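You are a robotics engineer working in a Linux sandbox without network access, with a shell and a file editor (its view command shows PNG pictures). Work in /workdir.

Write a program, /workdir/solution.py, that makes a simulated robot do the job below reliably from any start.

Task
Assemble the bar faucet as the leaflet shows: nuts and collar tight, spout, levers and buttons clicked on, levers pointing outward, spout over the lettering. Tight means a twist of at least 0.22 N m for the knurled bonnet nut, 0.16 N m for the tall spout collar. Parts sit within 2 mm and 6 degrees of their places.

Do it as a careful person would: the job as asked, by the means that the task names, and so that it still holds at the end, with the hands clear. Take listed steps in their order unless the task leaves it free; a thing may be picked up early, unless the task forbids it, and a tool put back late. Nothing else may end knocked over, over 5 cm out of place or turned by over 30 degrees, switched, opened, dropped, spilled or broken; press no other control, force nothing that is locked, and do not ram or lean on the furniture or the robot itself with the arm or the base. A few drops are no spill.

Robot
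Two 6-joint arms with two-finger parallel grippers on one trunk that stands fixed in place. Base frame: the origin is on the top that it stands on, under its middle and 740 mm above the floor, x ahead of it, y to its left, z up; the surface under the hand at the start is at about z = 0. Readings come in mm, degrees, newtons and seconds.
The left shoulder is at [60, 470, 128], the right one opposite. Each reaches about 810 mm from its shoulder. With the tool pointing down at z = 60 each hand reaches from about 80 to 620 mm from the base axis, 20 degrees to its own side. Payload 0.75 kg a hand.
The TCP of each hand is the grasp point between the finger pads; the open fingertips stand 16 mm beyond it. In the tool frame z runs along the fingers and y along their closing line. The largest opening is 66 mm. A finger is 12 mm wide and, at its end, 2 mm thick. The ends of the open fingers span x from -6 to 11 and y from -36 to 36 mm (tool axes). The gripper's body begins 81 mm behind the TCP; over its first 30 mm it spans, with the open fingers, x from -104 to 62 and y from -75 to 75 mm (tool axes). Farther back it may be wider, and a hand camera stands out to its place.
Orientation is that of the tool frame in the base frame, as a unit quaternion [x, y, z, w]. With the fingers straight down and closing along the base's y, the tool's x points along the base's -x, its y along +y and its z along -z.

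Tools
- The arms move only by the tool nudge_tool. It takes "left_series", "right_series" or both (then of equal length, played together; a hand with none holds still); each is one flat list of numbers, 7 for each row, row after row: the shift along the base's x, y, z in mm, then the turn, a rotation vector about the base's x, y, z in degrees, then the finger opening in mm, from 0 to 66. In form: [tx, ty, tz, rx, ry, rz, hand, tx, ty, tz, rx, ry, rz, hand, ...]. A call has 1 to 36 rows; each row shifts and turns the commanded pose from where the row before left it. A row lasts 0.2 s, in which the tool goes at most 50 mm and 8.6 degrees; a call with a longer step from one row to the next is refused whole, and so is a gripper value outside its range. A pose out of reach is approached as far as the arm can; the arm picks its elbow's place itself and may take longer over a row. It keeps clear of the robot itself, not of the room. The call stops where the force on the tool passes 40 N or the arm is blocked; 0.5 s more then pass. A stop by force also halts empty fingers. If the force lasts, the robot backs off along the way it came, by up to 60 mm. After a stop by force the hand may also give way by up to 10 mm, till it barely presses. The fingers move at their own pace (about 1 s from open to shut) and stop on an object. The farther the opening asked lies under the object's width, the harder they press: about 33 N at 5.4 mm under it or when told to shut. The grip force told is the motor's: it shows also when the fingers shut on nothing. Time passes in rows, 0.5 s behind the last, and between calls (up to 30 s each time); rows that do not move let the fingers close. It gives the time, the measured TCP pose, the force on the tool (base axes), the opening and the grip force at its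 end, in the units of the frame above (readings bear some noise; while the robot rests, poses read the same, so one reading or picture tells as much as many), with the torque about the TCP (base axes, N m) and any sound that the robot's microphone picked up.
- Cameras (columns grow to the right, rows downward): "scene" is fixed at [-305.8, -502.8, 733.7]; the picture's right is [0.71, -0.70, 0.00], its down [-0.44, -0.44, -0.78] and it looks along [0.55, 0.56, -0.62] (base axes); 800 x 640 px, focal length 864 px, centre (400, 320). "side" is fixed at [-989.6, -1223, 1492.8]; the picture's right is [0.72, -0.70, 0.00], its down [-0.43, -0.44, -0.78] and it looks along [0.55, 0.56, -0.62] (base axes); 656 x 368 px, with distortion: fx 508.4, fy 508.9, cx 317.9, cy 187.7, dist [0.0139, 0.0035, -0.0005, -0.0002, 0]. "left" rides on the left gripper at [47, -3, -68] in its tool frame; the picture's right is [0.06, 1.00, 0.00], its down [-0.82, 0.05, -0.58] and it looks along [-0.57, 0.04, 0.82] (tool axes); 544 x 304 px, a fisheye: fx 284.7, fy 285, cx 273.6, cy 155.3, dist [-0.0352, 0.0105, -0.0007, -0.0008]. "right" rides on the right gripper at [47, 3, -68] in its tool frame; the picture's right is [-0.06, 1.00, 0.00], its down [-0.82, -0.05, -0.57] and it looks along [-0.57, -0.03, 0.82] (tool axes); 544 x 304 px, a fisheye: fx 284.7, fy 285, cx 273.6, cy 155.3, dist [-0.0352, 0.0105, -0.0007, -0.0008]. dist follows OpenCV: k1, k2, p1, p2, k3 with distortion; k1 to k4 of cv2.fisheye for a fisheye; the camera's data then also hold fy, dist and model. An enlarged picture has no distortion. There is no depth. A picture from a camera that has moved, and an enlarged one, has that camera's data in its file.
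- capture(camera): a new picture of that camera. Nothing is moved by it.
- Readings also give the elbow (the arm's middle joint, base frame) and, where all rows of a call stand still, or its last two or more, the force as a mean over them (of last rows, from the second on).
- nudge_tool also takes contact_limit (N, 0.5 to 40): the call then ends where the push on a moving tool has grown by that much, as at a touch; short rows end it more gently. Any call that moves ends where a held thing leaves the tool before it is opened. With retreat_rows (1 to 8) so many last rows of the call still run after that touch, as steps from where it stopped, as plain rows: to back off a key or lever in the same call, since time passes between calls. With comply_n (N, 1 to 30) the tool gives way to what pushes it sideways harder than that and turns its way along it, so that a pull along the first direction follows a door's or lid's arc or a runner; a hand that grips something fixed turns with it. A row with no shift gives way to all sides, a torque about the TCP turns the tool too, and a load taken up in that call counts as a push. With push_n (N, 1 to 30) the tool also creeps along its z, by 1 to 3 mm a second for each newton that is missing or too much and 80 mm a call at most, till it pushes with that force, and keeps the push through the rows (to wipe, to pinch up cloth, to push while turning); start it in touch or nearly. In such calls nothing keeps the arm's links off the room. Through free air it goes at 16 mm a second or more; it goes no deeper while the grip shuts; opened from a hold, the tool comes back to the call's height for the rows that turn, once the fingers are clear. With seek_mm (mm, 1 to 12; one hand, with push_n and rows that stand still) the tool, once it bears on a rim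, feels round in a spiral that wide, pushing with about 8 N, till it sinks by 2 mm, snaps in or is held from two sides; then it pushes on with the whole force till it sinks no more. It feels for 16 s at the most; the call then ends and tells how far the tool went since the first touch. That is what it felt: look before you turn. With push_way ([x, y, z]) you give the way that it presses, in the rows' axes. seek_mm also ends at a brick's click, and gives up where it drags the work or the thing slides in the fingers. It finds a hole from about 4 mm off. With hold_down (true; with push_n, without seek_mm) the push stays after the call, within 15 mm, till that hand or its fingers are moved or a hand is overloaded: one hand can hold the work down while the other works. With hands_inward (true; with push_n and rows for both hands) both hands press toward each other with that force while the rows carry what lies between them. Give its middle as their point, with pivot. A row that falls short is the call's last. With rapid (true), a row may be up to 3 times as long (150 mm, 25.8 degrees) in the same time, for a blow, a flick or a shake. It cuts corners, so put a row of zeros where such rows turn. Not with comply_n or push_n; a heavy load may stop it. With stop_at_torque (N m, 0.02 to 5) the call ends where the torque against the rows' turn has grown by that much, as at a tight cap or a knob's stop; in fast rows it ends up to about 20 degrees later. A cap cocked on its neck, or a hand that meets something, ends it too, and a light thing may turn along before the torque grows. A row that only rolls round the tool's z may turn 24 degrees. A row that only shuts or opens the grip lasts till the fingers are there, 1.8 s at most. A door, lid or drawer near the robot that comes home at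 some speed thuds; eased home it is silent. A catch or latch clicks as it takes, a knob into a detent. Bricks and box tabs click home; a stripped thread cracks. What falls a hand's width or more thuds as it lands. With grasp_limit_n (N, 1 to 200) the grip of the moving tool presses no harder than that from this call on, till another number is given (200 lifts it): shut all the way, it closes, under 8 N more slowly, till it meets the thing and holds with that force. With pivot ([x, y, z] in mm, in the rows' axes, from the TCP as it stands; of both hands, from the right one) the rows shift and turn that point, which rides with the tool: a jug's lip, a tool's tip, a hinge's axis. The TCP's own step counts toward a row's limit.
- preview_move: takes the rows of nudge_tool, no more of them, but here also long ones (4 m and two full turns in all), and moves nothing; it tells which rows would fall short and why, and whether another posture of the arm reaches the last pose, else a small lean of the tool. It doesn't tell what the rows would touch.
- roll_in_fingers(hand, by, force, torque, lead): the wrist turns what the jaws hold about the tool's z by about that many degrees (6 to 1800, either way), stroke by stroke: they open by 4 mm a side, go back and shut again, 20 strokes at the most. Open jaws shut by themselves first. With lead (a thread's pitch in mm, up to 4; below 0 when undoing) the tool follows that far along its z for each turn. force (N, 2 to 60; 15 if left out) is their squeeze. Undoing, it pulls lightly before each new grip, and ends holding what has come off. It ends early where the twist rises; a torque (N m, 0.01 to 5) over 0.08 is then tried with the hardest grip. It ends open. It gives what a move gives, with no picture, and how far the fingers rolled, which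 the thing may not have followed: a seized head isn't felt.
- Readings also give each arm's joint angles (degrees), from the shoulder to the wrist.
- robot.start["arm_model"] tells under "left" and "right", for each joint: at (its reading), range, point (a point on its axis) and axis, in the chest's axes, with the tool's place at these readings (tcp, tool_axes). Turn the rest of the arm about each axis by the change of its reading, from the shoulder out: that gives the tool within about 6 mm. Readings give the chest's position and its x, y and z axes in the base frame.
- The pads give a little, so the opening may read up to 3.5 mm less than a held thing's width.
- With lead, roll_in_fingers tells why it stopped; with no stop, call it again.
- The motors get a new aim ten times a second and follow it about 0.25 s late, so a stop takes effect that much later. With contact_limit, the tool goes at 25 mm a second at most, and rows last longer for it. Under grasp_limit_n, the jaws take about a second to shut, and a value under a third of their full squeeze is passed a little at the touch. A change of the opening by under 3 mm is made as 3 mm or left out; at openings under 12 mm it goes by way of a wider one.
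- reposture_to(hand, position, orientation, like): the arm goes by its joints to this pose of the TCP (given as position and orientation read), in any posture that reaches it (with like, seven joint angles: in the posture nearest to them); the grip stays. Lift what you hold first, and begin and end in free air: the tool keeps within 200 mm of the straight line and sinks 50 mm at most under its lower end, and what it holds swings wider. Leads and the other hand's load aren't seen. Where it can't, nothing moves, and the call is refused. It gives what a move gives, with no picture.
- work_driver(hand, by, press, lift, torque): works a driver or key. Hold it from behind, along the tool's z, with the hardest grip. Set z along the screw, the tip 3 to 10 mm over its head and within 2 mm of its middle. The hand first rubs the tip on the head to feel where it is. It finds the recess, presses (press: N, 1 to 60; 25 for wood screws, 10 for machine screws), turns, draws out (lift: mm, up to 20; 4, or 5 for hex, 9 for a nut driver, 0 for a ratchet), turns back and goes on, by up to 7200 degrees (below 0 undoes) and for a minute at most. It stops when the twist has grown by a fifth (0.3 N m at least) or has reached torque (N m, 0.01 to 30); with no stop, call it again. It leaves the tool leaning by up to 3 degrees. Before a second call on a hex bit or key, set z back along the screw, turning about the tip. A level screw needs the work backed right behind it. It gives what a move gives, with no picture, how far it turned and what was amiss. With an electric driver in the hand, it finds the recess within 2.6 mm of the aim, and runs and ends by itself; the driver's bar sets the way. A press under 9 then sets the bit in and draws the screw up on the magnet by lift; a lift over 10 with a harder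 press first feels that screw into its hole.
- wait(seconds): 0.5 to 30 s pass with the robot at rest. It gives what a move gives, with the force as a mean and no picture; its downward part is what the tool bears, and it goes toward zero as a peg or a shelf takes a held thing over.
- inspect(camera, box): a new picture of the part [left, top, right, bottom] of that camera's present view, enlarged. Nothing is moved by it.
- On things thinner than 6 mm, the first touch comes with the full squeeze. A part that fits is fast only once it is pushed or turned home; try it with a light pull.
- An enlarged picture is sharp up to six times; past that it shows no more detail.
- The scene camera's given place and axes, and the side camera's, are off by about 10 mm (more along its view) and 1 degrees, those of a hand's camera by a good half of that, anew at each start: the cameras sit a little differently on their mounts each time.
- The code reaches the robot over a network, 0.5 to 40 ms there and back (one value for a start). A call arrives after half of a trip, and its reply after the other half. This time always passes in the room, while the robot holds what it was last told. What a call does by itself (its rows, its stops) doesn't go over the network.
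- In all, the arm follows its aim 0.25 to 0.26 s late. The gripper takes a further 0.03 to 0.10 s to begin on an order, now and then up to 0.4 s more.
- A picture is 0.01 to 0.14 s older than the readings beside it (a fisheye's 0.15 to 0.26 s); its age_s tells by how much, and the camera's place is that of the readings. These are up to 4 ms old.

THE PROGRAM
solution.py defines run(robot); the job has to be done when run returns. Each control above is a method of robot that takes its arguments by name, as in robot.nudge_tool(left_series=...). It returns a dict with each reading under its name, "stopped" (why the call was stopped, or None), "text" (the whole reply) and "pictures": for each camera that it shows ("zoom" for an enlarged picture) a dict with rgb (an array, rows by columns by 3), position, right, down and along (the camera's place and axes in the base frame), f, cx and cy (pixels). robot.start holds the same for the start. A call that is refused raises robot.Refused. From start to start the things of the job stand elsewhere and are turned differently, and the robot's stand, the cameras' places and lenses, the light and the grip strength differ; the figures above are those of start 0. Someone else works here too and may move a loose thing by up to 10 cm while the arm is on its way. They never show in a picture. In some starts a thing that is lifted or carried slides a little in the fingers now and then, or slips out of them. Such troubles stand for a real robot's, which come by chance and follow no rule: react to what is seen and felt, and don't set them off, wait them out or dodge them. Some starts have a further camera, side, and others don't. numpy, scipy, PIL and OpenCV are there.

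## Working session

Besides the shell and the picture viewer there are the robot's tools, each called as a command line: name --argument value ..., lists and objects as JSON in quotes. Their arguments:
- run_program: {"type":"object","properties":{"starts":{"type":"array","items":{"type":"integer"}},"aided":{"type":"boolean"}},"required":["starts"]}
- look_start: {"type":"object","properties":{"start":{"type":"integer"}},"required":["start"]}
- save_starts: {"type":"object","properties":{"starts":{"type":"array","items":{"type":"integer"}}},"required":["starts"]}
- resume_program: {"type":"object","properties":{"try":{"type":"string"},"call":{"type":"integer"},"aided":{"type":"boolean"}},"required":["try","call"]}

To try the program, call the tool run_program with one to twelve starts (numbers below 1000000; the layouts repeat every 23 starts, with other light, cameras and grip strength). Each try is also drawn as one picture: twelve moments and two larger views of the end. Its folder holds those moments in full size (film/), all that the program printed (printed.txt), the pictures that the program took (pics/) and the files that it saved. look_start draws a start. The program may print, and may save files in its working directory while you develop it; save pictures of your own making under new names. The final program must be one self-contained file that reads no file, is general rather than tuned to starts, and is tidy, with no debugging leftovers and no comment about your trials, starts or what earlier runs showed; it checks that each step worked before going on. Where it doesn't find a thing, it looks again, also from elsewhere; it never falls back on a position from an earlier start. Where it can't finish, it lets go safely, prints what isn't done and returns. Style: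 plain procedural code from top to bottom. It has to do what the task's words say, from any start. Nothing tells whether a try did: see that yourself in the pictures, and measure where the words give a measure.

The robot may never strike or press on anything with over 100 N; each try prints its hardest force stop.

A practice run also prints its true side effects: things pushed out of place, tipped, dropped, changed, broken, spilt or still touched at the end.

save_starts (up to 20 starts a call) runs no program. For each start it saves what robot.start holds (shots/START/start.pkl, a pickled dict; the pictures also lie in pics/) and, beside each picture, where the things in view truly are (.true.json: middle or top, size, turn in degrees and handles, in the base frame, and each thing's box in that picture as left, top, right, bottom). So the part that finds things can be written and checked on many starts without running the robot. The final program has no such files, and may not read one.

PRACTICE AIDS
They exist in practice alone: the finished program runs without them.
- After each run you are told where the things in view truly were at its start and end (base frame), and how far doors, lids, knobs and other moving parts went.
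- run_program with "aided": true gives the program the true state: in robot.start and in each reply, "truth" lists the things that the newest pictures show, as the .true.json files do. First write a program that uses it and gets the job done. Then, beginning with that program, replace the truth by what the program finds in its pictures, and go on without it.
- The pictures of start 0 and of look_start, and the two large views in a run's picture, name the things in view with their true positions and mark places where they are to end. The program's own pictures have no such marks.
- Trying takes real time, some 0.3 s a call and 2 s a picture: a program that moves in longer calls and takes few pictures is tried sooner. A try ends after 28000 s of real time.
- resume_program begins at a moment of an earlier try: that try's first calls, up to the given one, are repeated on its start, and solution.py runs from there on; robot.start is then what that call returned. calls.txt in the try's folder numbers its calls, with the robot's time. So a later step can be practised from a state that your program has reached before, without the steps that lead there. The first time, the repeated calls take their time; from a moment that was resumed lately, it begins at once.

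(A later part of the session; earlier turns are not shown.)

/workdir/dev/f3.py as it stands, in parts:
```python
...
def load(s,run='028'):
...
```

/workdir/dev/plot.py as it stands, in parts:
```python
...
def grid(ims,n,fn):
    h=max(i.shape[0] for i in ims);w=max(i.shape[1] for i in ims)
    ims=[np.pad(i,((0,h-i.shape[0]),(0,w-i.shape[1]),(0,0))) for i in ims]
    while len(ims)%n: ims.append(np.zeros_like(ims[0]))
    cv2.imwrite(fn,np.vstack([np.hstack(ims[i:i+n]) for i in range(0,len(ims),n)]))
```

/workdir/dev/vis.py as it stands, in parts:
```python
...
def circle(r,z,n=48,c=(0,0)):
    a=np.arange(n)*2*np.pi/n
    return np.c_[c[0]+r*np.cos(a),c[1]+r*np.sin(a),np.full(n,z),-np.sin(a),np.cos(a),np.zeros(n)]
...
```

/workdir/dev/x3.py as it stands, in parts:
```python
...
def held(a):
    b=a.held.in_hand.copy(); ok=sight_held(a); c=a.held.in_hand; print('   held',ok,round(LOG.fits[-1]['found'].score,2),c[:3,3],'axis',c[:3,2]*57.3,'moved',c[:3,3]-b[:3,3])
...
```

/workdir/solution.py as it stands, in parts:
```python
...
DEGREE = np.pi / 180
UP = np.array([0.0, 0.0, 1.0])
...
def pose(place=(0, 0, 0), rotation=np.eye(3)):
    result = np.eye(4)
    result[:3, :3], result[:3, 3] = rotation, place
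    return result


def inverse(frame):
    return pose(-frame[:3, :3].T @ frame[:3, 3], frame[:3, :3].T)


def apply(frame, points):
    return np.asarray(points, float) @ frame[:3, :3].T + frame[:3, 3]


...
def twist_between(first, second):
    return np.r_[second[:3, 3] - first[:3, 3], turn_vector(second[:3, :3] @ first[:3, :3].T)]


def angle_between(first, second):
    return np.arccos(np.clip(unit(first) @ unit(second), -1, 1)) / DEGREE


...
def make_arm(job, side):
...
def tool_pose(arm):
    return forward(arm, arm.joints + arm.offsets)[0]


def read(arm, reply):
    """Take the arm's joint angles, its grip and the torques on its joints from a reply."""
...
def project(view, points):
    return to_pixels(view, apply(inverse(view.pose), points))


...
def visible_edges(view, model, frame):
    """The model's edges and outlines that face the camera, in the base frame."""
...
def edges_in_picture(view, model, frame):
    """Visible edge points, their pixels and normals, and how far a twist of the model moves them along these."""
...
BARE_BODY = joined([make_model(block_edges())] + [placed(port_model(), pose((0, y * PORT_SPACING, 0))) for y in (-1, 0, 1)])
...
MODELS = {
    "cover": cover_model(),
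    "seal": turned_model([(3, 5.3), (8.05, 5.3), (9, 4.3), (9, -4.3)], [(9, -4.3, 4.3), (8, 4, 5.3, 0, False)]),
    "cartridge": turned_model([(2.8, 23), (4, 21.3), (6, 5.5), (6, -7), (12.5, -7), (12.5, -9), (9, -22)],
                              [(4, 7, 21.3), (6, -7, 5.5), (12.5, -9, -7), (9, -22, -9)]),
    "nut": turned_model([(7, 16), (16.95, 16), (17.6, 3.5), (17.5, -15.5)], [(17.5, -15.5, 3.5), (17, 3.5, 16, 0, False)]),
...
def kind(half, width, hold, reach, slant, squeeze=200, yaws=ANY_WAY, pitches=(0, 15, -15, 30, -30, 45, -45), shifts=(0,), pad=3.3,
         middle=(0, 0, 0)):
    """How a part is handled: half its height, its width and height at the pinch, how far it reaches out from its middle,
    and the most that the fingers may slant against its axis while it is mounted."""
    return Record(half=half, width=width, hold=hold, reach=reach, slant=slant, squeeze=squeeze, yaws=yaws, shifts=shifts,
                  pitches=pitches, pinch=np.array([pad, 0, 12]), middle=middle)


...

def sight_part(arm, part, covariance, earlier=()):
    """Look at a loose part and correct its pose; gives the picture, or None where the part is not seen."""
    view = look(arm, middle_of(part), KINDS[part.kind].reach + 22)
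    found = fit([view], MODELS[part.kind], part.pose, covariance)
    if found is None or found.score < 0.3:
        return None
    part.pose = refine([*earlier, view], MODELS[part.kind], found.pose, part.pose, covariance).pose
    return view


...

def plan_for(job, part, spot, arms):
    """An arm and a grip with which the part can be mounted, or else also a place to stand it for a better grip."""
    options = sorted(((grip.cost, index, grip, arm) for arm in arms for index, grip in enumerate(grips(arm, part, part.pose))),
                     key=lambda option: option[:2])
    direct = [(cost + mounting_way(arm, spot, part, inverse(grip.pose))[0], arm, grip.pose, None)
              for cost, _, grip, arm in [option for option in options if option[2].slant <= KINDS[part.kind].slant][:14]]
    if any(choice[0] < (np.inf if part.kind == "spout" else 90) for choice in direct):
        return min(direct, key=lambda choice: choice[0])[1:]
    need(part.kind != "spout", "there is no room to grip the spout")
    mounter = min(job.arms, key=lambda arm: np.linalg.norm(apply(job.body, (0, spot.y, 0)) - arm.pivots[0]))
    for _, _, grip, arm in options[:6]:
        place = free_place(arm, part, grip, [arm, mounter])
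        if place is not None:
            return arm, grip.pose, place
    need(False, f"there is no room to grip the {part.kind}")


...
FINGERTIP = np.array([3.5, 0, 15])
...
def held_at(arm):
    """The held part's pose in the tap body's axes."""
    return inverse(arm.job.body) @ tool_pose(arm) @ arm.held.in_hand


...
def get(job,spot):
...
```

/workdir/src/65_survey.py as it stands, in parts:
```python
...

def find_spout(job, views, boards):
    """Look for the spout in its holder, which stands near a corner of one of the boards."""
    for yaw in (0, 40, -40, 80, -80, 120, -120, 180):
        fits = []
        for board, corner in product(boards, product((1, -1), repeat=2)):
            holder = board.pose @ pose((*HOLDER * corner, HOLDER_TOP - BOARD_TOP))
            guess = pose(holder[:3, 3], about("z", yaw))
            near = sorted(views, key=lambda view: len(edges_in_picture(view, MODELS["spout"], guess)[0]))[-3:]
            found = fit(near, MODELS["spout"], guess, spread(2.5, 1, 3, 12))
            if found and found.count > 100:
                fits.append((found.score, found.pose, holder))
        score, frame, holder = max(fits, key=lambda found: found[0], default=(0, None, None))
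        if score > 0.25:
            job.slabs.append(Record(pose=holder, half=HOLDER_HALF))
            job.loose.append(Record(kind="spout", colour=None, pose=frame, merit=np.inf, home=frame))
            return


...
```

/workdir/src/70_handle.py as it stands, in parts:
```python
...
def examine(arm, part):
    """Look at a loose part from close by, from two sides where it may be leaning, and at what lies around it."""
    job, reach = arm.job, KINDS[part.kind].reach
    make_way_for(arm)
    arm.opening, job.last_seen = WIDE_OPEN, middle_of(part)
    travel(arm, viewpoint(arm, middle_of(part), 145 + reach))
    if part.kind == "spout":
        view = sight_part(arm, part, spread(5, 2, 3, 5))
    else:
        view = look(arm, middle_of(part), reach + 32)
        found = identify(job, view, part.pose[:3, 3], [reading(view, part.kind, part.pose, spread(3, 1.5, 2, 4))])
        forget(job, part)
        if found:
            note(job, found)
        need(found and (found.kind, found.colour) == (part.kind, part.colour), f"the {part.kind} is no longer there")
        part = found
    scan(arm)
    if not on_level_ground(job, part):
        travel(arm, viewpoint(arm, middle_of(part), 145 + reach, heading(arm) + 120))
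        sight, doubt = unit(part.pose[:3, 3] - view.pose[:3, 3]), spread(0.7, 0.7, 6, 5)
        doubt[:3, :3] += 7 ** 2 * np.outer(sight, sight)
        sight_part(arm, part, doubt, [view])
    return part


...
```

```bash
cd /workdir; cat src/80*.py src/90*.py
```

```text
# ---------------------------------------------------------------- mounting

THREAD_PITCH = 1.5
THREAD_TURN = 1080
# The twist to be read at the wrist: what the task asks for, the wrist's own friction and a margin.
TIGHT = {"nut": 0.38, "collar": 0.32}
FINGERTIP = np.array([3.5, 0, 15])
NUT_PINCH = np.array([0.5, 0, 12])


def assembly(job, but=None):
    return joined([BARE_BODY] + [placed(MODELS[spot.kind], spot.seat) for spot in job.steps
                                 if spot.on and spot is not but and spot.kind != "seal"])


def fit_body(job, view, guess, doubts):
    for doubt in doubts:
        found = fit([view], assembly(job), guess, doubt, 3, 0.45)
        if found and found.score > 0.38 and found.count > 90:
            job.body = found.pose
            return True
    return False


def sight_body(arm):
    job = arm.job
    view = look(arm, apply(job.body, (0, 0, -10)), 120)
    if arm.held:
        mask_out(view, MODELS[arm.held.kind], view.tool @ arm.held.in_hand)
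    need(fit_body(job, view, job.body, [spread(2, 1, 0.2, 1), spread(8, 1, 0.2, 3)]), "the tap body is not where it was")


def regain_body(arm):
    """Look for the tap body from above: where it was, or else wherever its light block shows."""
    job, views = arm.job, []
    make_way_for(arm)
    arm.opening = WIDE_OPEN
    for yaw in (0, 90, -90, 150):
        travel(arm, viewpoint(arm, apply(job.body, (0, 0, -20)), 280, yaw))
        views.append(look(arm))
        guess = job.body
        if len(views) > 2:
            free = floor_at(job, np.insert(CELLS, 2, 0, 2).reshape(-1, 3), body=False).reshape(CELLS.shape[:2]) == 0
            lightness = np.clip(mosaic(views, PORT_TOP + BLOCK_TOP)[..., 1], 0, 0.35) * free
            lightness *= np.linalg.norm(CELLS - job.body[:2, 3], axis=2) < 240
            guess = raised(best_rectangle(lightness, BLOCK_HALF, 12, range(-60, 61, 2)), PORT_TOP)
        if fit_body(job, look(arm, apply(guess, (0, 0, -10)), 140), guess, [spread(7, 1, 0.2, 3)]):
            return
    need(False, "the tap body was not found")


def held_at(arm):
    """The held part's pose in the tap body's axes."""
    return inverse(arm.job.body) @ tool_pose(arm) @ arm.held.in_hand


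def goal_at(arm, spot, height):
    """The tool pose that holds the part over its spot at this height."""
    return arm.job.body @ pose((0, spot.y, height), spot.seat[:3, :3]) @ inverse(arm.held.in_hand)


def foot(part):
    return apply(part.in_hand, (0, 0, -KINDS[part.kind].half))


def aim_at(arm, spot):
    """Choose how the held part is to be turned on its spot."""
    cost, yaw = mounting_way(arm, spot, arm.held, arm.held.in_hand)
    need(cost < np.inf, f"there is no room to mount the {spot.kind} as it is held")
    spot.seat = pose((0, spot.y, spot.release if spot.kind in TIGHT else spot.height), about("z", yaw))


def bring_over(arm, spot):
    """Carry the held part to just over its spot. The cover would hide the body there, so that is sighted from beside."""
    job = arm.job
    aim_at(arm, spot)
    if spot.kind == "cover":
        aside = job.body[:3, 0] * -65
        travel(arm, pose(aside) @ goal_at(arm, spot, spot.entry + 45))
        sight_body(arm)
    travel(arm, goal_at(arm, spot, spot.entry + 22))
    sight_held(arm)
    if spot.kind != "cover":
        sight_body(arm)
    lower(arm, goal_at(arm, spot, spot.entry + 9), foot(arm.held), 2.5)
    sight_held(arm)
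    lower(arm, goal_at(arm, spot, spot.entry + 3), foot(arm.held), 0.8)


def sink(arm, spot, step=7):
    """Go down in short steps till the part is where it is let go or is held up; gives the height it got to."""
    now, stalls = held_at(arm)[2, 3], 0
    while now > spot.release + 1 and stalls < 2:
        aim = max(spot.release, now - step)
        inch(arm, goal_at(arm, spot, aim), foot(arm.held))
        before, now = now, held_at(arm)[2, 3]
        stalls = stalls + 1 if before - now < 0.25 * (before - aim) else 0
    return now


def put_on(arm, spot):
    job = arm.job
    job.last_seen, spot.snaps, spot.turned = apply(job.body, (0, spot.y, 0)), job.snaps, 0
    bring_over(arm, spot)
    need(sink(arm, spot) < min(spot.release + 4, spot.entry - 1), f"the {spot.kind} does not go on")
    leave_on(arm, spot)


def leave_on(arm, spot):
    """Let go of a part on its spot; the spout is pushed home first."""
    if spot.kind == "spout":
        press_home(arm, spot)
    spot.on = True
    let_go(arm)


def take_again(job, spot, seen):
    """Grip a lever or the spout on its spot and turn it the right way."""
    part, spot.on = Record(kind=spot.kind, colour=spot.colour, pose=job.body @ seen), False
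    options = [(grip, arm) for arm in job.arms for grip in grips(arm, part, part.pose) if grip.slant <= KINDS[spot.kind].slant]
    spot.on = True
    need(options, f"there is no room to grip the {spot.kind}")
    grip, arm = min(options, key=lambda option: option[0].cost)
    make_way_for(arm)
    take_hold(arm, part, grip.pose)
    part.fitted = True
    move(arm, goal_at(arm, spot, held_at(arm)[2, 3]), 5)
    inch(arm, goal_at(arm, spot, held_at(arm)[2, 3]), foot(part))
    leave_on(arm, spot)
    return arm


def stand_over(job, spot, tip, height, opening):
    """Bring a point of the nearer hand, fingers down, to this height on a spot's axis; gives the arm."""
    arm = nearest_arm(job, apply(job.body, (0, spot.y, 0)))
    make_way_for(arm)
    tree, hand = obstacles(job, port=spot.y), hand_balls(opening)

    def goal(yaw, over):
        return pose(apply(job.body, (0, spot.y, height + over)), about("z", yaw) @ DOWN) @ pose(-tip)

    yaw = min(range(-180, 180, 15), key=lambda yaw: ease(arm, tree, goal(yaw, 0), hand, UP * 45) + 0.02 * abs(yaw - heading(arm)))
    arm.opening = opening
    travel(arm, goal(yaw, 45))
    sight_body(arm)
    lower(arm, goal(yaw, 0), tip, 1.5)
    return arm


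def wound(arm):
    """How far the wrist has rolled clockwise, in degrees."""
    return arm.joints[5] / DEGREE * np.sign(arm.axes[5] @ arm.home[:3, 2])


def twist(arm):
    """The torque with which the wrist turns its load clockwise."""
    return -arm.torques[5] * np.sign(arm.axes[5] @ arm.home[:3, 2])


def regrip(arm, spot):
    """Wind the wrist back with the fingers open and take hold of the nut or the collar."""
    spec = KINDS[spot.kind]
    roll(arm, -160 - wound(arm), 22)
    sight_body(arm)
    for _ in range(4):
        goal = pose(apply(arm.job.body @ spot.seat, (0, 0, spec.hold)), about("z", heading(arm)) @ DOWN) @ pose(-NUT_PINCH)
        error = miss(arm, goal, NUT_PINCH)
        if np.hypot(*error[:2]) < 1 and abs(error[2]) < 3 and angle_between(tool_pose(arm)[:3, 2], -UP) < 1.2:
            break
        inch(arm, goal, NUT_PINCH)
    set_fingers(arm, 0, grasp_limit_n=200)
    need(abs(arm.width - spec.width + 1) < 3, f"the fingers missed the {spot.kind}")


def stroke(arm, spot):
    """Turn the nut or the collar as far as the wrist goes, slowly near its seat; tells whether it came tight."""
    start, stopped, target, tight = wound(arm), False, TIGHT[spot.kind], False
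    if spot.turned < THREAD_TURN - 70:
        stopped = roll(arm, min(165 - start, THREAD_TURN - 60 - spot.turned), 12, stop_at_torque=0.2)["stopped"]
    if not stopped and wound(arm) < 130:
        stopped = roll(arm, 135 - wound(arm), 3, stop_at_torque=0.1)["stopped"]
    if stopped:
        bear_down(arm, 10)
        count = 0
        while count < 2 and wound(arm) < 166 and twist(arm) < target + 0.2:
            roll(arm, 1.2, 8)
            count = count + 1 if twist(arm) > target else 0
        tight = twist(arm) > target
        roll(arm, -1, 8)
    spot.turned += wound(arm) - start
    spot.seat[2, 3] = spot.height + THREAD_PITCH * max(THREAD_TURN - spot.turned, 0) / 360
    return tight


def screw_down(job, spot):
    """Turn a nut or the collar down its thread, stroke by stroke, and then tight; the hand leans on it to keep the body still."""
    spec = KINDS[spot.kind]
    arm = stand_over(job, spot, NUT_PINCH, spot.seat[2, 3] + spec.hold, spec.width + 13)
    for _ in range(7):
        regrip(arm, spot)
        bear_down(arm, 10)
        tight = stroke(arm, spot)
        bear_down(arm, 0)
        set_fingers(arm, spec.width + 13)
        if tight:
            break
    rise(arm, 60)
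    need(tight, f"the {spot.kind} does not come tight")
    spot.fast, spot.seat[2, 3] = True, spot.height
    return arm


def press_home(arm, spot):
    """Push down ever harder till the part is heard to snap in."""
    for force in (10, 15, 20, 24, 27, 27):
        if arm.job.snaps == spot.snaps:
            bear_down(arm, force)
    bear_down(arm, 0)
    spot.fast = arm.job.snaps > spot.snaps


def click_on(job, spot):
    """Press a lever or a button home with the shut fingertips; on a lever they bear in its hollow."""
    arm = stand_over(job, spot, FINGERTIP, spot.height + (10 if spot.kind == "lever" else 7), 0)
    press_home(arm, spot)
    rise(arm, 60)
    set_fingers(arm, WIDE_OPEN)
    return arm


def check_seal(arm, spot):
    """A seal that is home shows black at the bottom of its bore, under a bare brass wall."""
    job = arm.job
    view = look(arm, apply(job.body, (0, spot.y, -8)), 25)
    eye = apply(inverse(job.body), view.pose[:3, 3]) - [0, spot.y, 0]
    away = np.degrees(np.arctan2(-eye[1], -eye[0]))
    bottom = ring(5, spot.height + 5, spot.y, arc=(away - 90, away + 90))
    wall = ring(9.45, -2.5, spot.y, arc=(away - 60, away + 60))
    if tint_shares(view, apply(job.body, bottom[:, :3]))["black"] < 0.5:
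        spot.on = False
        need(False, "the seal is not in its port")
    if tint_shares(view, apply(job.body, wall[:, :3]))["black"] > 0.5:
        rise(stand_over(job, spot, FINGERTIP, -6, 0), 60)
        need(False, "the seal had to be pushed down")


def check_part(arm, spot):
    """The pose of the part on a spot, in the body's axes. One that sits askew counts as loose again."""
    job, spec = arm.job, KINDS[spot.kind]
    seat = job.body @ spot.seat
    others = placed(assembly(job, but=spot), inverse(spot.seat)).rods
    model = make_model([MODELS[spot.kind].edges], MODELS[spot.kind].rods + [rod(r.start, r.end, r.radius, False) for r in others])
    view = look(arm, apply(seat, spec.middle), spec.reach + 25)
    found = fit([view], model, seat, spread(0.7, 2, 1, 4), 4, 0.5)
    if not found or found.score < 0.4:
        wider = fit([view], model, raised(seat, (spot.entry - spot.height) / 2), spread(4, 12, 8, 10), 16, 0.55)
        found = wider if wider and wider.score > (found.score + 0.08 if found else 0) else found
    if found and found.score > 0.28:
        seen = inverse(job.body) @ found.pose
        shift = seen[:3, 3] - spot.seat[:3, 3]
        if np.hypot(*shift[:2]) < 2.5 and abs(shift[2]) < 4 and angle_between(seen[:3, 2], UP) < 5:
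            return seen
    need(not spot.fast or spot.kind in ("cover", "cartridge"), f"the {spot.kind} is not seen well on its spot")
    spot.on = False
    if found and found.score > 0.35:
        note(job, Record(kind=spot.kind, colour=spot.colour, pose=found.pose, merit=4))
    need(False, f"the {spot.kind} does not sit right")


def check(job, spot, arm):
    """Look at the part on a spot, from where the given hand is or else from a new side; gives how far it is turned."""
    if arm is None or spot.kind in ("cover", "spout"):
        place = apply(job.body @ spot.seat, KINDS[spot.kind].middle)
        arm = arm or nearest_arm(job, place)
        make_way_for(arm)
        arm.opening = WIDE_OPEN
        travel(arm, viewpoint(arm, place, 140 + KINDS[spot.kind].reach, RANDOM.uniform(-90, 90)))
    sight_body(arm)
    return check_seal(arm, spot) if spot.kind == "seal" else check_part(arm, spot)

# ---------------------------------------------------------------- the job

ATTEMPTS = 8


def set_up(job):
    """Calibrate both arms on the tap body, and survey the table."""
    seen = []
    for arm in job.arms:
        make_way_for(arm)
        seen.append(calibrate(arm))
    agreed = np.mean(seen, 0)
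    job.body = body_at(*agreed)
    for arm, body in zip(job.arms, seen):
        rebase(arm, body, agreed)
    survey(job)


def carry_out(job, spot):
    """Put a part on its spot, set it straight and make it fast, looking at it after each of these."""
    arm = None
    if not spot.on:
        arm = fetch(job, spot)
        put_on(arm, spot)
    for _ in range(5):
        seen = check(job, spot, arm)
        askew = spot.kind in ("lever", "spout") and angle_between(seen[:3, 0], spot.seat[:3, 0]) > 3.5
        if askew or spot.kind == "spout" and not spot.fast:
            arm = take_again(job, spot, seen)
        elif spot.fast:
            return
        elif spot.kind in TIGHT:
            arm = screw_down(job, spot)
        else:
            arm = click_on(job, spot)
    need(False, f"the {spot.kind} does not come home")


def free_hand(arm):
    """Take a hand up and out of the work; only a loose part comes along."""
    if arm.held and getattr(arm.held, "fitted", False):
        arm.held = None
    if tool_pose(arm)[2, 3] > 200:
        return
    if arm.held:
        rise(arm, 60)
    else:
        if arm.opening < arm.width - 3:
            set_fingers(arm, arm.width + 13)
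        draw_back(arm, 55)


def put_away(arm):
    """Set down what a hand holds: the spout in its holder, anything else on the bare table."""
    part = arm.held
    make_way_for(arm)
    place = part.home if part.kind == "spout" else free_place(arm, part, part.in_hand, [arm])
    need(place is not None, f"there is no room to set the {part.kind} down")
    set_down(arm, place)


def recover(job):
    """After a mishap: free the hands, find the tap body again and set down what is held."""
    for arm in job.arms:
        free_hand(arm)
    regain_body(min(job.arms, key=lambda arm: (arm.held is not None, np.linalg.norm(tool_pose(arm)[:3, 3] - job.body[:3, 3]))))
    for arm in job.arms:
        if arm.held:
            put_away(arm)


def finish(job):
    """Leave both hands empty, open and clear of the work."""
    for arm in job.arms:
        free_hand(arm)
        if arm.held:
            put_away(arm)
        park(arm)
        set_fingers(arm, WIDE_OPEN)


def succeeds(action, *arguments):
    try:
        action(*arguments)
    except Exception as trouble:
        print(f"Trouble: {trouble}")
        return False
    return True


def run(robot):
    job = Record(robot=robot, steps=leaflet_steps(), body=body_at(290, 0, 0), loose=[], slabs=[], fixtures=[], snaps=0, surveys=0)
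    job.arms, job.last_seen = [make_arm(job, side) for side in ("left", "right")], job.body[:3, 3]
    if any(succeeds(set_up, job) for _ in range(2)):
        for spot in job.steps:
            for _ in range(ATTEMPTS):
                spot.done = succeeds(carry_out, job, spot)
                if spot.done:
                    break
                any(succeeds(recover, job) for _ in range(3))
            if not spot.done:
                break
    any(succeeds(finish, job) for _ in range(3))
    undone = [spot.name for spot in job.steps if not spot.done]
    print("Not done: " + ", ".join(undone) + "." if undone else "The faucet is assembled.")
```

```bash
cd /workdir; cat dev/harness.py; echo ------; cat dev/off.py; echo ------; cat dev/sv.py; echo -----; cat tr; ls runs/028_start0 | head; ls runs/028_start0/pics | head -8; head -c 600 runs/028_start0/calls.txt
```

```text
# ======== dev harness
import pickle, time as _time, os, traceback
LOG=Record(calls=0,views=[],tag='',t0=_time.time(),fits=[],reply=None,verbose=False)
np.set_printoptions(precision=2,suppress=True,linewidth=170)
_plain=('left_','right_','time_s','chest','left joints','right joints','stops so')
def _spy(robot):
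    def wrap(name):
        f=getattr(robot,name)
        def g(**k):
            r=f(**k); LOG.calls+=1
            if 'truth' in r: LOG.truth=r['truth']
            if 'time_s' in r and 'left_position' in r: LOG.reply=r
            if name not in('capture','inspect','preview_move'):
                odd=[l for l in r['text'].split('\n') if l and not l.startswith(_plain)]
                if odd: print('   #%d'%LOG.calls,LOG.tag,' | '.join(odd).replace('; the commanded pose is now the measured one','')[:200])
            return r
        return g
    return Record(start=robot.start,Refused=robot.Refused,**{n:wrap(n) for n in('nudge_tool','capture','inspect','preview_move','roll_in_fingers','wait','reposture_to')})
_make_view=make_view
def make_view(arm,picture):
    v=_make_view(arm,picture); v.index=len(LOG.views)
    LOG.views.append(dict(tag=LOG.tag,call=LOG.calls,side=arm.side,width=arm.width,joints=arm.joints.copy(),offsets=arm.offsets.copy(),mount=arm.mount.copy(),png=cv2.imencode('.png',picture['rgb'],[cv2.IMWRITE_PNG_COMPRESSION,1])[1],pic={k:x for k,x in picture.items() if k!='rgb'}))
    return v
_fit=fit
def fit(views,model,guess,cov,*a,**k):
    t=_time.process_time(); f=_fit(views,model,guess,cov,*a,**k)
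    LOG.fits.append(dict(tag=LOG.tag,views=[v.index for v in views],model=model,guess=guess,cov=cov,found=f,cpu=_time.process_time()-t)); return f
def scene(job,name,box=None):
    p=job.robot.inspect(camera='scene',box=box)['pictures']['zoom'] if box else job.robot.capture(camera='scene')['pictures']['scene']
    cv2.imwrite('s_%03d_%s.png'%(LOG.calls,name),p['rgb'][...,::-1])
def scene_at(job,name,place,radius=90):
    p=job.start['pictures']['scene']; q=apply(inverse(camera_pose(p)),place); u=q[:2]/q[2]*p['f']+[p['cx'],p['cy']]; h=radius*p['f']/q[2]
    u=np.clip(u,[h*1.25,h],[800-h*1.25,640-h]); scene(job,name,[int(x) for x in(u[0]-h*1.25,u[1]-h,u[0]+h*1.25,u[1]+h)])
def save_state(job,name):
    robot=job.robot; job.robot=None; pickle.dump((job,LOG.calls),open('state_%s.pkl'%name,'wb')); job.robot=robot; print('STATE',name,'call',LOG.calls)
def load_state(robot,path):
    job,LOG.calls=pickle.load(open('/workdir/runs/'+path,'rb')); job.robot=robot
    if 'left_position' not in robot.start: robot.start=robot.wait(seconds=.5)
    for a in job.arms: read(a,robot.start)
    return job
_run=globals().get('run')
def run(robot):
    try: (globals().get('experiment') or _run)(_spy(robot))
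    except Exception: print(traceback.format_exc())
    finally:
        print('calls',LOG.calls,'real %.0f'%(_time.time()-LOG.t0),'cpu %.0f'%_time.process_time())
        pickle.dump(dict(start=robot.start,views=LOG.views,fits=LOG.fits,extra=getattr(LOG,'extra',None)),open('log.pkl','wb'))
NAMES={'cover':'cover','seal':'seal','cartridge':'cartridge','nut':'nut','collar':'collar','lever':'lever','button':'button','gooseneck':'spout'}
def true_things(start):
    import json,glob
    seen={}
    for f in glob.glob('/workdir/shots/%d/pics/*.true.json'%(start%23)):
        for t in json.load(open(f))['things']: seen[t['name'],tuple(t['centre'])]=t
    return list(seen.values())
def this_start(): return int(os.getcwd().split('start')[-1])
def part_from_truth(t):
    n=t['name']; c=np.array(t['centre']); R=about('z',t['yaw']); ks=[k for w,k in NAMES.items() if w in n and 'board' not in n]
    if not ks: return None
    kind=ks[0]; P=pose(c,R); colour=None
    if kind=='cover': P=pose(c,about('z',t['yaw']+90))
    if kind=='lever': colour=n.split()[0]; P=pose(c,about('z',t['yaw']+180*(colour=='red')))@pose((-24.5,0,0))
    if kind=='collar' and t['tilt']>45: P=pose(c,R@about('y',90))
    if kind=='spout': P=pose((c[0]+44,c[1],54),about('z',t['yaw']+90))
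    return Record(kind=kind,pose=P,truth=t,name=n,colour=colour)
def world_from_truth(job,things):
    job.slabs=[]; job.loose=[p for p in map(part_from_truth,things) if p]
    y,z=np.meshgrid(np.arange(-210,211,10.),np.arange(0,300,10.)); job.fixtures=[np.c_[(485+z*.42).ravel(),y.ravel(),z.ravel()]]
    job.fixtures.append(surface(make_model([ring(55,60)],[post(55,0,120)]),pose()))
    for t in things:
        c=t['centre']
        if 'board' in t['name']: job.slabs.append(Record(pose=pose((c[0],c[1],10),about('z',t['yaw'])),half=np.array([110,125.])))
        if 'gooseneck' in t['name']: job.slabs.append(Record(pose=pose((c[0]+44,c[1],54)),half=np.array([22,22.])))
    b=sorted([p for p in job.loose if p.kind=='button'],key=lambda p:-p.pose[1,3])
    for p,c in zip(b,('red','blue')): p.colour=c
------
import pickle,glob,sys,time
sys.path.insert(0,'dev')
from plot import *
exec(''.join(open(f).read() for f in sorted(glob.glob('src/*.py'))))
np.set_printoptions(precision=2,suppress=True,linewidth=170)
def fake_job(start):
    job=Record(robot=Record(start=start)); job.arms=[make_arm(job,s) for s in('left','right')]; return job
def draw(v,model,frame,im=None,col=(0,255,0),sc=1,gamma=.75,all=False):
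    if im is None: im=cv2.resize((255*(v.rgb[...,::-1]/255.)**gamma).astype(np.uint8),None,fx=sc,fy=sc,interpolation=cv2.INTER_CUBIC if sc>1 else cv2.INTER_AREA)
    if model is not None and frame is not None:
        px=project(v,visible_edges(v,model,frame)[:,:3]) if all else edges_in_picture(v,model,frame)[1]
        for u in (px+.5)*sc-.5:
            if abs(u).max()<4000: cv2.circle(im,(int(u[0]*16),int(u[1]*16)),12,col,-1,cv2.LINE_AA,4)
    return im
def text(im,t,y=12): cv2.putText(im,t,(3,y),0,0.45,(0,255,255),1,cv2.LINE_AA); return im
def open_run(run):
    D=pickle.load(open(glob.glob('runs/%s/log.pkl'%run)[0],'rb')); D['job']=fake_job(D['start']) if 'left' in D['start'].get('pictures',{}) else fake_job(pickle.load(open('shots/%d/start.pkl'%(int(run.split('start')[1])%23),'rb'))); return D
def get_view(D,i,cal=None):
    e=D['views'][i]; a=D['job'].arms[e['side']=='right']; a.joints=e['joints']; a.width=e['width']; a.offsets,a.mount=cal or (e['offsets'],e['mount'])
    d=e.get('shift',np.zeros(3))-a.shift; a.shift=a.shift+d; a.pivots=a.pivots+d; a.home=pose(d)@a.home
    v=make_view(a,{**e['pic'],'rgb':cv2.imdecode(e['png'],1)}); v.arm=a; v.tag=e['tag']; v.index=i; return v
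def show_fit(D,f,sc=1,k=-1):
    v=get_view(D,f['views'][k]); 
    if 'fing' in f['tag'] or len(f['model'].edges)==84: v.mask[:]=0
    im=draw(v,f['model'],f['found'] and f['found'].pose,sc=sc)
    return text(im,'%d %s %s'%(v.index,f['tag'],f['found'] and '%.2f n%d'%(f['found'].score,f['found'].count)))
------
# montage of a run's views: sv.py run [first [last]] ; draws the fits made on them
exec(open('dev/off.py').read())
import os
D=open_run(sys.argv[1]); N=len(D['views']); sel=eval(sys.argv[2]) if len(sys.argv)>2 else range(N); S=int(sys.argv[3]) if len(sys.argv)>3 else 300; ims=[]
if isinstance(sel,str): sel=[i for i,e in enumerate(D['views']) if sel in e['tag']]
for i in sel:
    v=get_view(D,i%N); im=draw(v,None,None); t='%d #%d %s'%(i%N,D['views'][i]['call'],v.tag)
    for f in D['fits']:
        if i%N==f['views'][-1] and f['found']: draw(v,f['model'],f['found'].pose,im); t+=' %.2f'%f['found'].score
    ims.append(text(cv2.resize(im,(S,S*im.shape[0]//im.shape[1]),interpolation=cv2.INTER_AREA),t))
if len(sys.argv)<=4:
  for f in sorted(glob.glob('runs/%s/s_*.png'%sys.argv[1])): ims.append(text(cv2.resize(cv2.imread(f)[:,80:720],(S,S),interpolation=cv2.INTER_AREA),os.path.basename(f)))
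grid(ims,max(1,1500//S),'m0.png')
-----
#!/bin/bash
cd /workdir; d=$(ls -d runs/* | tail -1); cat $d/printed.txt | head -${1:-200}
calls.txt
film
film.png
log.pkl
pics
printed.txt
s_749_stem.png
s_770_spout.png
solution.py
state_cal.pkl
000_left.json
000_left.png
000_right.json
000_right.png
000_scene.json
000_scene.png
000_side.json
000_side.png
1 2.2 s nudge_tool
2 4.5 s nudge_tool
3 4.6 s inspect
4 4.8 s capture
5 4.9 s inspect
6 7.0 s nudge_tool
7 7.0 s inspect
8 7.2 s inspect
9 9.7 s nudge_tool
10 9.7 s inspect
11 12.4 s nudge_tool
12 12.4 s inspect
13 14.7 s nudge_tool
14 14.7 s inspect
15 14.9 s inspect
16 17.4 s nudge_tool
17 17.4 s inspect
18 20.3 s nudge_tool
19 20.4 s inspect
20 23.3 s nudge_tool
21 23.3 s inspect
22 23.5 s inspect
23 26.9 s nudge_tool
24 26.9 s inspect
25 30.1 s nudge_tool
26 33.2 s nudge_tool
27 33.2 s inspect
28 33.4 s capture
29 33.5 s inspect
30 35.4 s nudge_tool
31 35.4 s inspect
32 35.6 s inspect
33 3
```

```bash
cd /workdir; ls runs/028_start0/pics | sed -n 9,30p; cat runs/028_start0/pics/003_zoom.json; echo; ls runs/028_start0/pics | wc -l; cat dev/plot.py; cat dev/f3.py | head -40; tail -30 runs/028_start0/printed.txt; nproc; free -m
```

```text
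003_zoom.json
003_zoom.png
004_left.json
004_left.png
005_zoom.json
005_zoom.png
008_zoom.json
008_zoom.png
009_zoom.json
009_zoom.png
011_zoom.json
011_zoom.png
014_zoom.json
014_zoom.png
016_zoom.json
016_zoom.png
017_zoom.json
017_zoom.png
020_zoom.json
020_zoom.png
022_zoom.json
022_zoom.png
{"position": [194.1, 2.4, 320.6], "right": [-0.0588, 0.9983, 0.0002], "down": [0.8169, 0.048, 0.5747], "along": [0.5737, 0.034, -0.8183], "f": 400.5, "cx": 270.8, "cy": 277.0, "age_s": 0.226}
408
import numpy as np, cv2
def panel(series,title='',w=400,h=260,eq=False):
    img=np.full((h,w,3),255,np.uint8)
    X=np.concatenate([np.asarray(s[0],float) for s in series]);Y=np.concatenate([np.asarray(s[1],float) for s in series])
    x0,x1,y0,y1=X.min(),X.max()+1e-9,Y.min(),Y.max()+1e-9
    cols=[(200,0,0),(0,140,0),(0,0,220),(0,140,200),(150,0,150),(90,90,90)]
    f=lambda x,y:(int(40+(x-x0)/(x1-x0)*(w-50)),int(h-20-(y-y0)/(y1-y0)*(h-45)))
    if y0<0<y1: cv2.line(img,f(x0,0),f(x1,0),(200,200,200))
    for i,s in enumerate(series):
        P=[f(a,b) for a,b in zip(s[0],s[1])]
        if len(s)<3:
            for a,b in zip(P,P[1:]): cv2.line(img,a,b,cols[i%6],1,cv2.LINE_AA)
        for a in P: cv2.circle(img,a,2,cols[i%6],-1)
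    T=lambda t,p: cv2.putText(img,t,p,0,0.38,(0,0,0),1,cv2.LINE_AA)
    T(title,(45,12));T('%.3g'%y1,(0,25));T('%.3g'%y0,(0,h-20));T('%.3g'%x0,(40,h-5));T('%.3g'%x1,(w-40,h-5))
    return img
def grid(ims,n,fn):
    h=max(i.shape[0] for i in ims);w=max(i.shape[1] for i in ims)
    ims=[np.pad(i,((0,h-i.shape[0]),(0,w-i.shape[1]),(0,0))) for i in ims]
    while len(ims)%n: ims.append(np.zeros_like(ims[0]))
    cv2.imwrite(fn,np.vstack([np.hstack(ims[i:i+n]) for i in range(0,len(ims),n)]))
exec(open('dev/off.py').read())
_h=open('dev/harness.py').read()+open('dev/xlib.py').read(); exec(_h[_h.index('NAMES='):_h.index('def st(')])
def load(s,run='028'):
    D=open_run('%s_start%d'%(run,s)); job=D['job']; V=[get_view(D,i) for i,e in enumerate(D['views']) if e['tag']=='sweep']
    job.body=pickle.load(open('runs/%s_start%d/state_cal.pkl'%(run,s),'rb'))[0].body; job.loose=[]; job.mounted=[]
    for a in job.arms:
        px=[]
        for v in V:
            if v.arm is a:
                im,seen=top_view(v,0); px.append(im[seen&(np.linalg.norm(CELLS-v.pose[:2,3],axis=2)<220)])
        px=np.vstack(px); a.table=np.median(px[px[:,1]<np.percentile(px[:,1],60)],0)
    for v in V: v.table=v.arm.table
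    return D,job,V
if 0:
  ims=[]
  for s in range(6):
    D,job,V=load(s); t=time.process_time(); map_furnishings(job,V); print(s,[a.table for a in job.arms],[(b.pose[:2,3],round(np.degrees(np.arctan2(b.pose[1,0],b.pose[0,0])),1),round(b.score,2)) for b in job.slabs],job.fixtures[0][[0,-35]],time.process_time()-t)
    M=np.clip(np.exp(mosaic(V,10)+job.arms[0].table)-30,0,255).astype(np.uint8)[...,::-1].copy()
    P=lambda p:(int((p[1]+620)/2),int((p[0]+40)/2))
    for p in obstacles(job).data:
        if p[2]<3: cv2.circle(M,P(p),0,(255,0,0))
    T=[part_from_truth(t) for t in true_things(s)]; T=[t for t in T if t]; best={}; false=[]
    for v in V:
        for p,b in zip(*busy_places(job,v)):
            cv2.circle(M,P(p),int(2+b*40),(0,255,0))
            d=[np.linalg.norm(surface(MODELS[t.kind],t.pose)[:,:2]-p[:2],axis=1).min() for t in T]
            if min(d)<15: best.setdefault(int(np.argmin(d)),[]).append(b)
            else: false.append(b)
    print([(T[i].kind[:4],len(best.get(i,[])),'%.2f'%max(best.get(i,[0]))) for i in range(len(T))],'false',len(false),np.sort(false)[::-1][:30:3])
    ims.append(M[::-1,::-1].copy())
  grid(ims,2,'m0.png')
   bear 0 tip [ -1.3 -51.9  40.3] tilt 1.3 F [-4.1, -12.1, -7.5]
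True
   TRUE the blue lever at the cold port ['[  0.  -76.1  29. ] yaw -87 tilt 0'] body [245.  11.] 3
the red button at the hot port left in hand [ 3.22 -0.22 15.91] [ 0.03 -0.01 -1.  ]
   679 sunk part [-0.2 51.  46.5] tilt 0.3 w 14.5 tq [-0.2 -1.4 -1.7  0.1  0.4  0. ] Fz 6.1
   TRUE the red button at the hot port ['[-0.4 50.1 45. ] yaw 153 tilt 0'] body [245.  11.] 3
   #688 press heard: snap
   bear 10 tip [-0.6 51.7 50.4] tilt 0.7 F [6.1, -11.5, 20.2]
   bear 0 tip [-0.5 51.7 50.6] tilt 0.7 F [0.5, -2.2, -1.7]
True
   TRUE the red button at the hot port ['[ 0.6 50.  44. ] yaw 153 tilt 0'] body [245.  11.] 3
the blue button at the cold port right in hand [ 2.72 -0.07 15.72] [ 0.02  0.   -1.  ]
   715 sunk part [  0.1 -50.6  46.7] tilt 0.5 w 14.5 tq [-0.3 -0.3 -1.8 -0.   0.4  0. ] Fz 5.9
   TRUE the blue button at the cold port ['[  0.3 -51.1  45. ] yaw -77 tilt 0'] body [245.  11.] 3
   #724 press heard: snap
   bear 10 tip [  0.5 -50.4  50.3] tilt 0.9 F [1.6, 2.5, 16.8]
   bear 0 tip [ -0.6 -52.2  50.3] tilt 0.6 F [-2.6, -6.4, -1.3]
True
   TRUE the blue button at the cold port ['[  0.3 -51.1  44. ] yaw -77 tilt 0'] body [245.  11.] 3
the spout at the middle port right in hand [-9.26 -0.02 22.15] [ 0.75 -0.   -0.66]
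   747 hover part [ 0.6 -0.1 75.4] tilt 0.3 w 12.9 tq [ 0.4 -1.3 -1.8 -0.1  0.4 -0.1] Fz 6.0
   748  part [ 0.6 -0.1 75.5] tilt 0.3 w 12.9 tq [ 0.4 -1.3 -1.8 -0.1  0.4 -0.1] Fz 6.0
   760 sunk part [ 0.6  0.  28.7] tilt 0.3 w 12.9 tq [-1.7 -3.4 -0.5  0.1 -0.1  0. ] Fz 6.2
   TRUE the spout at the middle port ['[-42.1  -0.8  75. ] yaw -87 tilt 0'] body [245.  11.] 3
   #762 press heard: snap
   bear 10 tip [ 1.3  1.9 41.4] tilt 48.7 F [11.2, 17.2, 19.0]
   bear 0 tip [ 1.   2.1 41. ] tilt 49.0 F [3.1, 2.7, -2.4]
True
   TRUE the spout at the middle port ['[-41.1  -0.9  74. ] yaw -86 tilt 0'] body [245.  10.] 3
calls 772 real 995 cpu 73
2
               total        used        free      shared  buff/cache   available
Mem:            3984         297        3743          13         134        3686
Swap:              0           0           0
```

```bash
cd /workdir; cp dev/harness.py dev/harness_old.py; cp dev/off.py dev/off_old.py
cat > dev/harness.py <<'EOF'

# ======== dev harness
import pickle, time as _time, os, traceback
LOG=Record(calls=0,views=0,pics=0,stack=[],t0=_time.time(),reply=None,out=open('log.txt','w'),rec=open('log.pkl','wb'),job=None,step='')
np.set_printoptions(precision=1,suppress=True,linewidth=200)
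_plain=('left_','right_','time_s','chest','left joints','right joints','stops so')
def say(*a): print('#%d v%d'%(LOG.calls,LOG.views),' '*len(LOG.stack),*a,file=LOG.out,flush=True)
def _rec(kind,**d): pickle.dump((kind,d),LOG.rec); LOG.rec.flush()
def _tag(): return LOG.step+':'+'/'.join(LOG.stack[-2:])
def _spy(robot):
    def wrap(name):
        f=getattr(robot,name)
        def g(**k):
            r=f(**k); LOG.calls+=1
            if name in('capture','inspect'): LOG.pics+=1
            elif name!='preview_move':
                LOG.reply=r
                odd=[l for l in r['text'].split('\n') if l and not l.startswith(_plain)]
                if odd: say('!!',' | '.join(odd).replace('; the commanded pose is now the measured one','')[:200])
                _rec('move',call=LOG.calls,tag=_tag(),args={a:b for a,b in k.items()},reply={a:b for a,b in r.items() if a not in('pictures','text')})
            return r
        return g
    return Record(start=robot.start,Refused=robot.Refused,**{n:wrap(n) for n in('nudge_tool','capture','inspect','preview_move','roll_in_fingers','wait','reposture_to')})
_make_view=make_view
def make_view(arm,picture):
    v=_make_view(arm,picture); v.index=LOG.views; LOG.views+=1
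    _rec('view',tag=_tag(),call=LOG.calls,n=LOG.pics,side=arm.side,width=arm.width,joints=arm.joints,offsets=arm.offsets,mount=arm.mount,shift=arm.shift,table=arm.table,body=arm.job.body,pic={k:x for k,x in picture.items() if k!='rgb'})
    return v
_fit=fit
def _mname(model): return next((k for k,m in MODELS.items() if m is model),'BARE' if model is BARE_BODY else None)
def fit(views,model,guess,cov,*a,**k):
    t=_time.process_time(); f=_fit(views,model,guess,cov,*a,**k)
    _rec('fit',tag=_tag(),views=[v.index for v in views],model=_mname(model) or model,guess=guess,cov=cov,found=f,cpu=_time.process_time()-t)
    if LOG.stack and LOG.stack[-1] not in('identify','find_spout','examine','calibrate'):
        say('fit',_mname(model) or 'asm',f and '%.2f n%d moved %s'%(f.score,f.count,twist_between(guess,f.pose)/np.repeat([1,DEGREE],3)))
    return f
def _pose(P): return '%s tilt %.0f yaw %.0f'%(P[:3,3],angle_between(P[:3,2],UP),np.degrees(np.arctan2(P[1,0],P[0,0])))
def _brief(x):
    if isinstance(x,Record):
        if hasattr(x,'side'): return x.side
        if hasattr(x,'entry'): return '<%s %d>'%(x.kind,round(x.y/50))
        if hasattr(x,'kind'): return '(%s %s %s m%.1f)'%(x.colour or '',x.kind,_pose(x.pose),getattr(x,'merit',0))
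        if hasattr(x,'grip'): return 'plan %s cost %.0f slant %.0f place %s'%(x.arm.side,getattr(x,'cost',-1),angle_between(x.grip[:3,2],-UP),x.place is not None and _pose(x.place))
        return ''
    if isinstance(x,np.ndarray): return _pose(x) if x.shape==(4,4) else str(x) if x.size<7 else ''
    if isinstance(x,(list,tuple)): return '['+' '.join(_brief(y) for y in x[:6])+']'
    return '%.1f'%x if isinstance(x,float) else str(x)
def _world(job): return dict(body=job.body,loose=[Record(**vars(p)) for p in job.loose],slabs=job.slabs,fixtures=job.fixtures,leaflet=getattr(job,'leaflet',None),steps=job.steps,
    arms=[{k:v for k,v in vars(a).items() if k not in('job','lens')} for a in job.arms])
def _trace(name,after=None,enter=True):
    f=globals().get(name)
    if f is None: return
    def g(*a,**k):
        if name=='carry_out': LOG.step='%s%d'%(a[1].kind[:4],round(a[1].y/50))
        if name in('set_up','carry_out'): LOG.job=a[0]
        if name in('carry_out','plan_for','recover','finish'): _rec('world',tag=_tag()+'>'+name,call=LOG.calls,**_world(a[0]))
        if enter: say(name,*map(_brief,a))
        LOG.stack.append(name); t=_time.process_time()
        try: r=f(*a,**k)
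        finally: LOG.stack.pop()
        if after: say('->',name,after(r,*a),'cpu %.1f'%(_time.process_time()-t))
        return r
    globals()[name]=g
def _arm(arm): return 'w %.1f tq %s'%(arm.width,arm.torques)
for _n in 'set_up carry_out fetch pick set_down put_on bring_over leave_on check screw_down click_on take_again recover regain_body finish put_away free_hand stand_over clear_way'.split(): _trace(_n)
_res=lambda r,*a:_brief(r)
_trace('calibrate',_res); _trace('find_spout',lambda r,job,*a:_brief(job.loose)+' boards '+' '.join(_pose(s.pose) for s in a[1]))
_trace('survey',lambda r,job:''.join('\n      '+_brief(p) for p in sorted(job.loose,key=lambda p:p.kind)))
_trace('scan',enter=False); _trace('identify',lambda r,job,view,place,*a:'at %s %s'%(place[:2],_brief(r)),False)
_trace('examine',_res); _trace('plan_for',_res,False); _trace('find',lambda r,*a:len(r),False)
_trace('take_hold',lambda r,arm,*a:_arm(arm)); _trace('sight_held',lambda r,arm:'%s z %s'%(arm.held.in_hand[:3,3],arm.held.in_hand[:3,2]*10),False)
_trace('sight_part',enter=False); _trace('sight_body',lambda r,arm:_pose(arm.job.body),False)
_trace('bring_over',lambda r,arm,spot:_pose(held_at(arm)),False)
_trace('sink',lambda r,arm,*a:_pose(held_at(arm))+' '+_arm(arm),False)
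_trace('stroke',lambda r,arm,spot:'%s turned %.0f'%(r,spot.turned),False); _trace('press_home',lambda r,arm,spot:'%s tip %s'%(spot.fast,apply(inverse(arm.job.body)@tool_pose(arm),FINGERTIP)),False)
_trace('check_part',_res,False); _trace('check_seal',_res,False)
def succeeds(action,*arguments):
    try: action(*arguments)
    except Exception as trouble:
        say('TROUBLE',traceback.format_exc() if not isinstance(trouble,RuntimeError) else '%s @ %s'%(trouble,'/'.join(f.name for f in traceback.extract_tb(trouble.__traceback__) if f.name not in('g','need','succeeds'))))
        print('#%d %s: %s'%(LOG.calls,LOG.step,repr(trouble) if not isinstance(trouble,RuntimeError) else trouble)); LOG.troubles=getattr(LOG,'troubles',0)+1
        if LOG.troubles>globals().get('MAX_TROUBLES',14): raise KeyboardInterrupt
        return False
    return True
_run=run
def run(robot):
    _rec('start',start=robot.start)
    try: (globals().get('experiment') or _run)(_spy(robot))
    except (Exception,KeyboardInterrupt): print(traceback.format_exc()[-300:])
    finally:
        if LOG.job: _rec('world',tag='end',call=LOG.calls,**_world(LOG.job))
        print('calls',LOG.calls,'pics',LOG.pics,'real %.0f'%(_time.time()-LOG.t0),'cpu %.0f'%_time.process_time())
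EOF
cat > dev/off.py <<'EOF'
import pickle,glob,sys,time,os
sys.path.insert(0,'dev')
from plot import *
exec(''.join(open(f).read() for f in sorted(glob.glob('src/*.py'))))
np.set_printoptions(precision=2,suppress=True,linewidth=170)
def draw(v,model,frame,im=None,col=(0,255,0),sc=1,gamma=.75,all=False):
    if im is None: im=cv2.resize((255*(v.rgb[...,::-1]/255.)**gamma).astype(np.uint8),None,fx=sc,fy=sc,interpolation=cv2.INTER_CUBIC if sc>1 else cv2.INTER_AREA)
    if model is not None and frame is not None:
        px=project(v,visible_edges(v,model,frame)[:,:3]) if all else edges_in_picture(v,model,frame)[1]
        for u in (px+.5)*sc-.5:
            if abs(u).max()<4000: cv2.circle(im,(int(u[0]*16),int(u[1]*16)),12,col,-1,cv2.LINE_AA,4)
    return im
def text(im,t,y=12): cv2.putText(im,t,(3,y),0,0.42,(0,255,255),1,cv2.LINE_AA); return im
def open_run(run):
    d=glob.glob('runs/%s'%run)[0]; D=dict(view=[],fit=[],move=[],world=[],start=[],dir=d); f=open(d+'/log.pkl','rb')
    while True:
        try: k,x=pickle.load(f); D[k].append(x)
        except Exception: break
    D['start']=D['start'][0]['start']; D['views']=D['view']; D['fits']=D['fit']
    for f in D['fits']:
        if isinstance(f['model'],str): f['name']=f['model']; f['model']=MODELS.get(f['model'],BARE_BODY)
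    D['files']=sorted((p for p in glob.glob(d+'/pics/*.png') if not os.path.basename(p).startswith('000')),key=lambda p:int(os.path.basename(p).split('_')[0]))
    job=D['job']=Record(robot=Record(start=D['start']),body=np.eye(4),snaps=0,surveys=1); job.arms=[make_arm(job,s) for s in('left','right')]
    return D
def set_world(D,call):
    w=[w for w in D['world'] if w['call']<=call][-1] if any(w['call']<=call for w in D['world']) else D['world'][0]; job=D['job']
    for k in('body','slabs','fixtures','leaflet','steps'): setattr(job,k,w[k])
    job.loose=list(w['loose'])
    for a,s in zip(job.arms,w['arms']): vars(a).update(s)
    return job
def get_view(D,i):
    e=D['views'][i]; a=D['job'].arms[e['side']=='right']
    for k in('joints','width','offsets','mount','table'): setattr(a,k,e[k])
    d=e['shift']-a.shift; a.shift=a.shift+d; a.pivots=a.pivots+d; a.home=pose(d)@a.home
    rgb=cv2.imread(D['files'][e['n']-1])[...,::-1].copy() if e['n'] else D['start']['pictures'][e['side']]['rgb']
    v=make_view(a,{**e['pic'],'rgb':rgb}); v.tag=e['tag']; v.index=i; v.body=e['body']; return v
def true_things(start):
    import json
    seen={}
    for f in glob.glob('/workdir/shots/%d/pics/*.true.json'%(start%23)):
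        for t in json.load(open(f))['things']: seen[t['name'],tuple(t['centre'])]=t
    return list(seen.values())
EOF
cat > dev/sv.py <<'EOF'
# montage of a run's views: sv.py run "selection" [size] [x: no fits]; draws the best fit made on each
exec(open('dev/off.py').read())
D=open_run(sys.argv[1]); N=len(D['views']); sel=eval(sys.argv[2]); S=int(sys.argv[3]) if len(sys.argv)>3 else 300; ims=[]
if isinstance(sel,str): sel=[i for i,e in enumerate(D['views']) if sel in e['tag']]
for i in sel:
    v=get_view(D,i%N); im=draw(v,None,None); t='%d #%d %s'%(i%N,D['views'][i]['call'],v.tag[:5]+v.tag[5:].split('/')[-1])
    fs=[f for f in D['fits'] if i%N==f['views'][-1] and f['found']]
    if fs:
        f=max(fs,key=lambda f:(f['found'].merit/100-.2)*f['found'].count**.5); t+=' %s %.2f'%(f.get('name','')[:4],f['found'].score)
        if len(sys.argv)<=4: draw(v,f['model'],f['found'].pose,im)
    ims.append(text(cv2.resize(im,(S,S*im.shape[0]//im.shape[1]),interpolation=cv2.INTER_AREA if S<im.shape[1] else cv2.INTER_CUBIC),t))
grid(ims,max(1,1500//S),'m0.png')
EOF
./mk; wc -l solution.py; python -c "
import os; os.makedirs('/tmp/t',exist_ok=True); os.chdir('/tmp/t'); exec(open('/workdir/solution.py').read()); print('ok')"
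```

```text
1957 solution.py
ok
```

```bash
cd /workdir; echo "MAX_TROUBLES=3" > dev/few.py; ./mk dev/few.py
```

```text
(no output)
```

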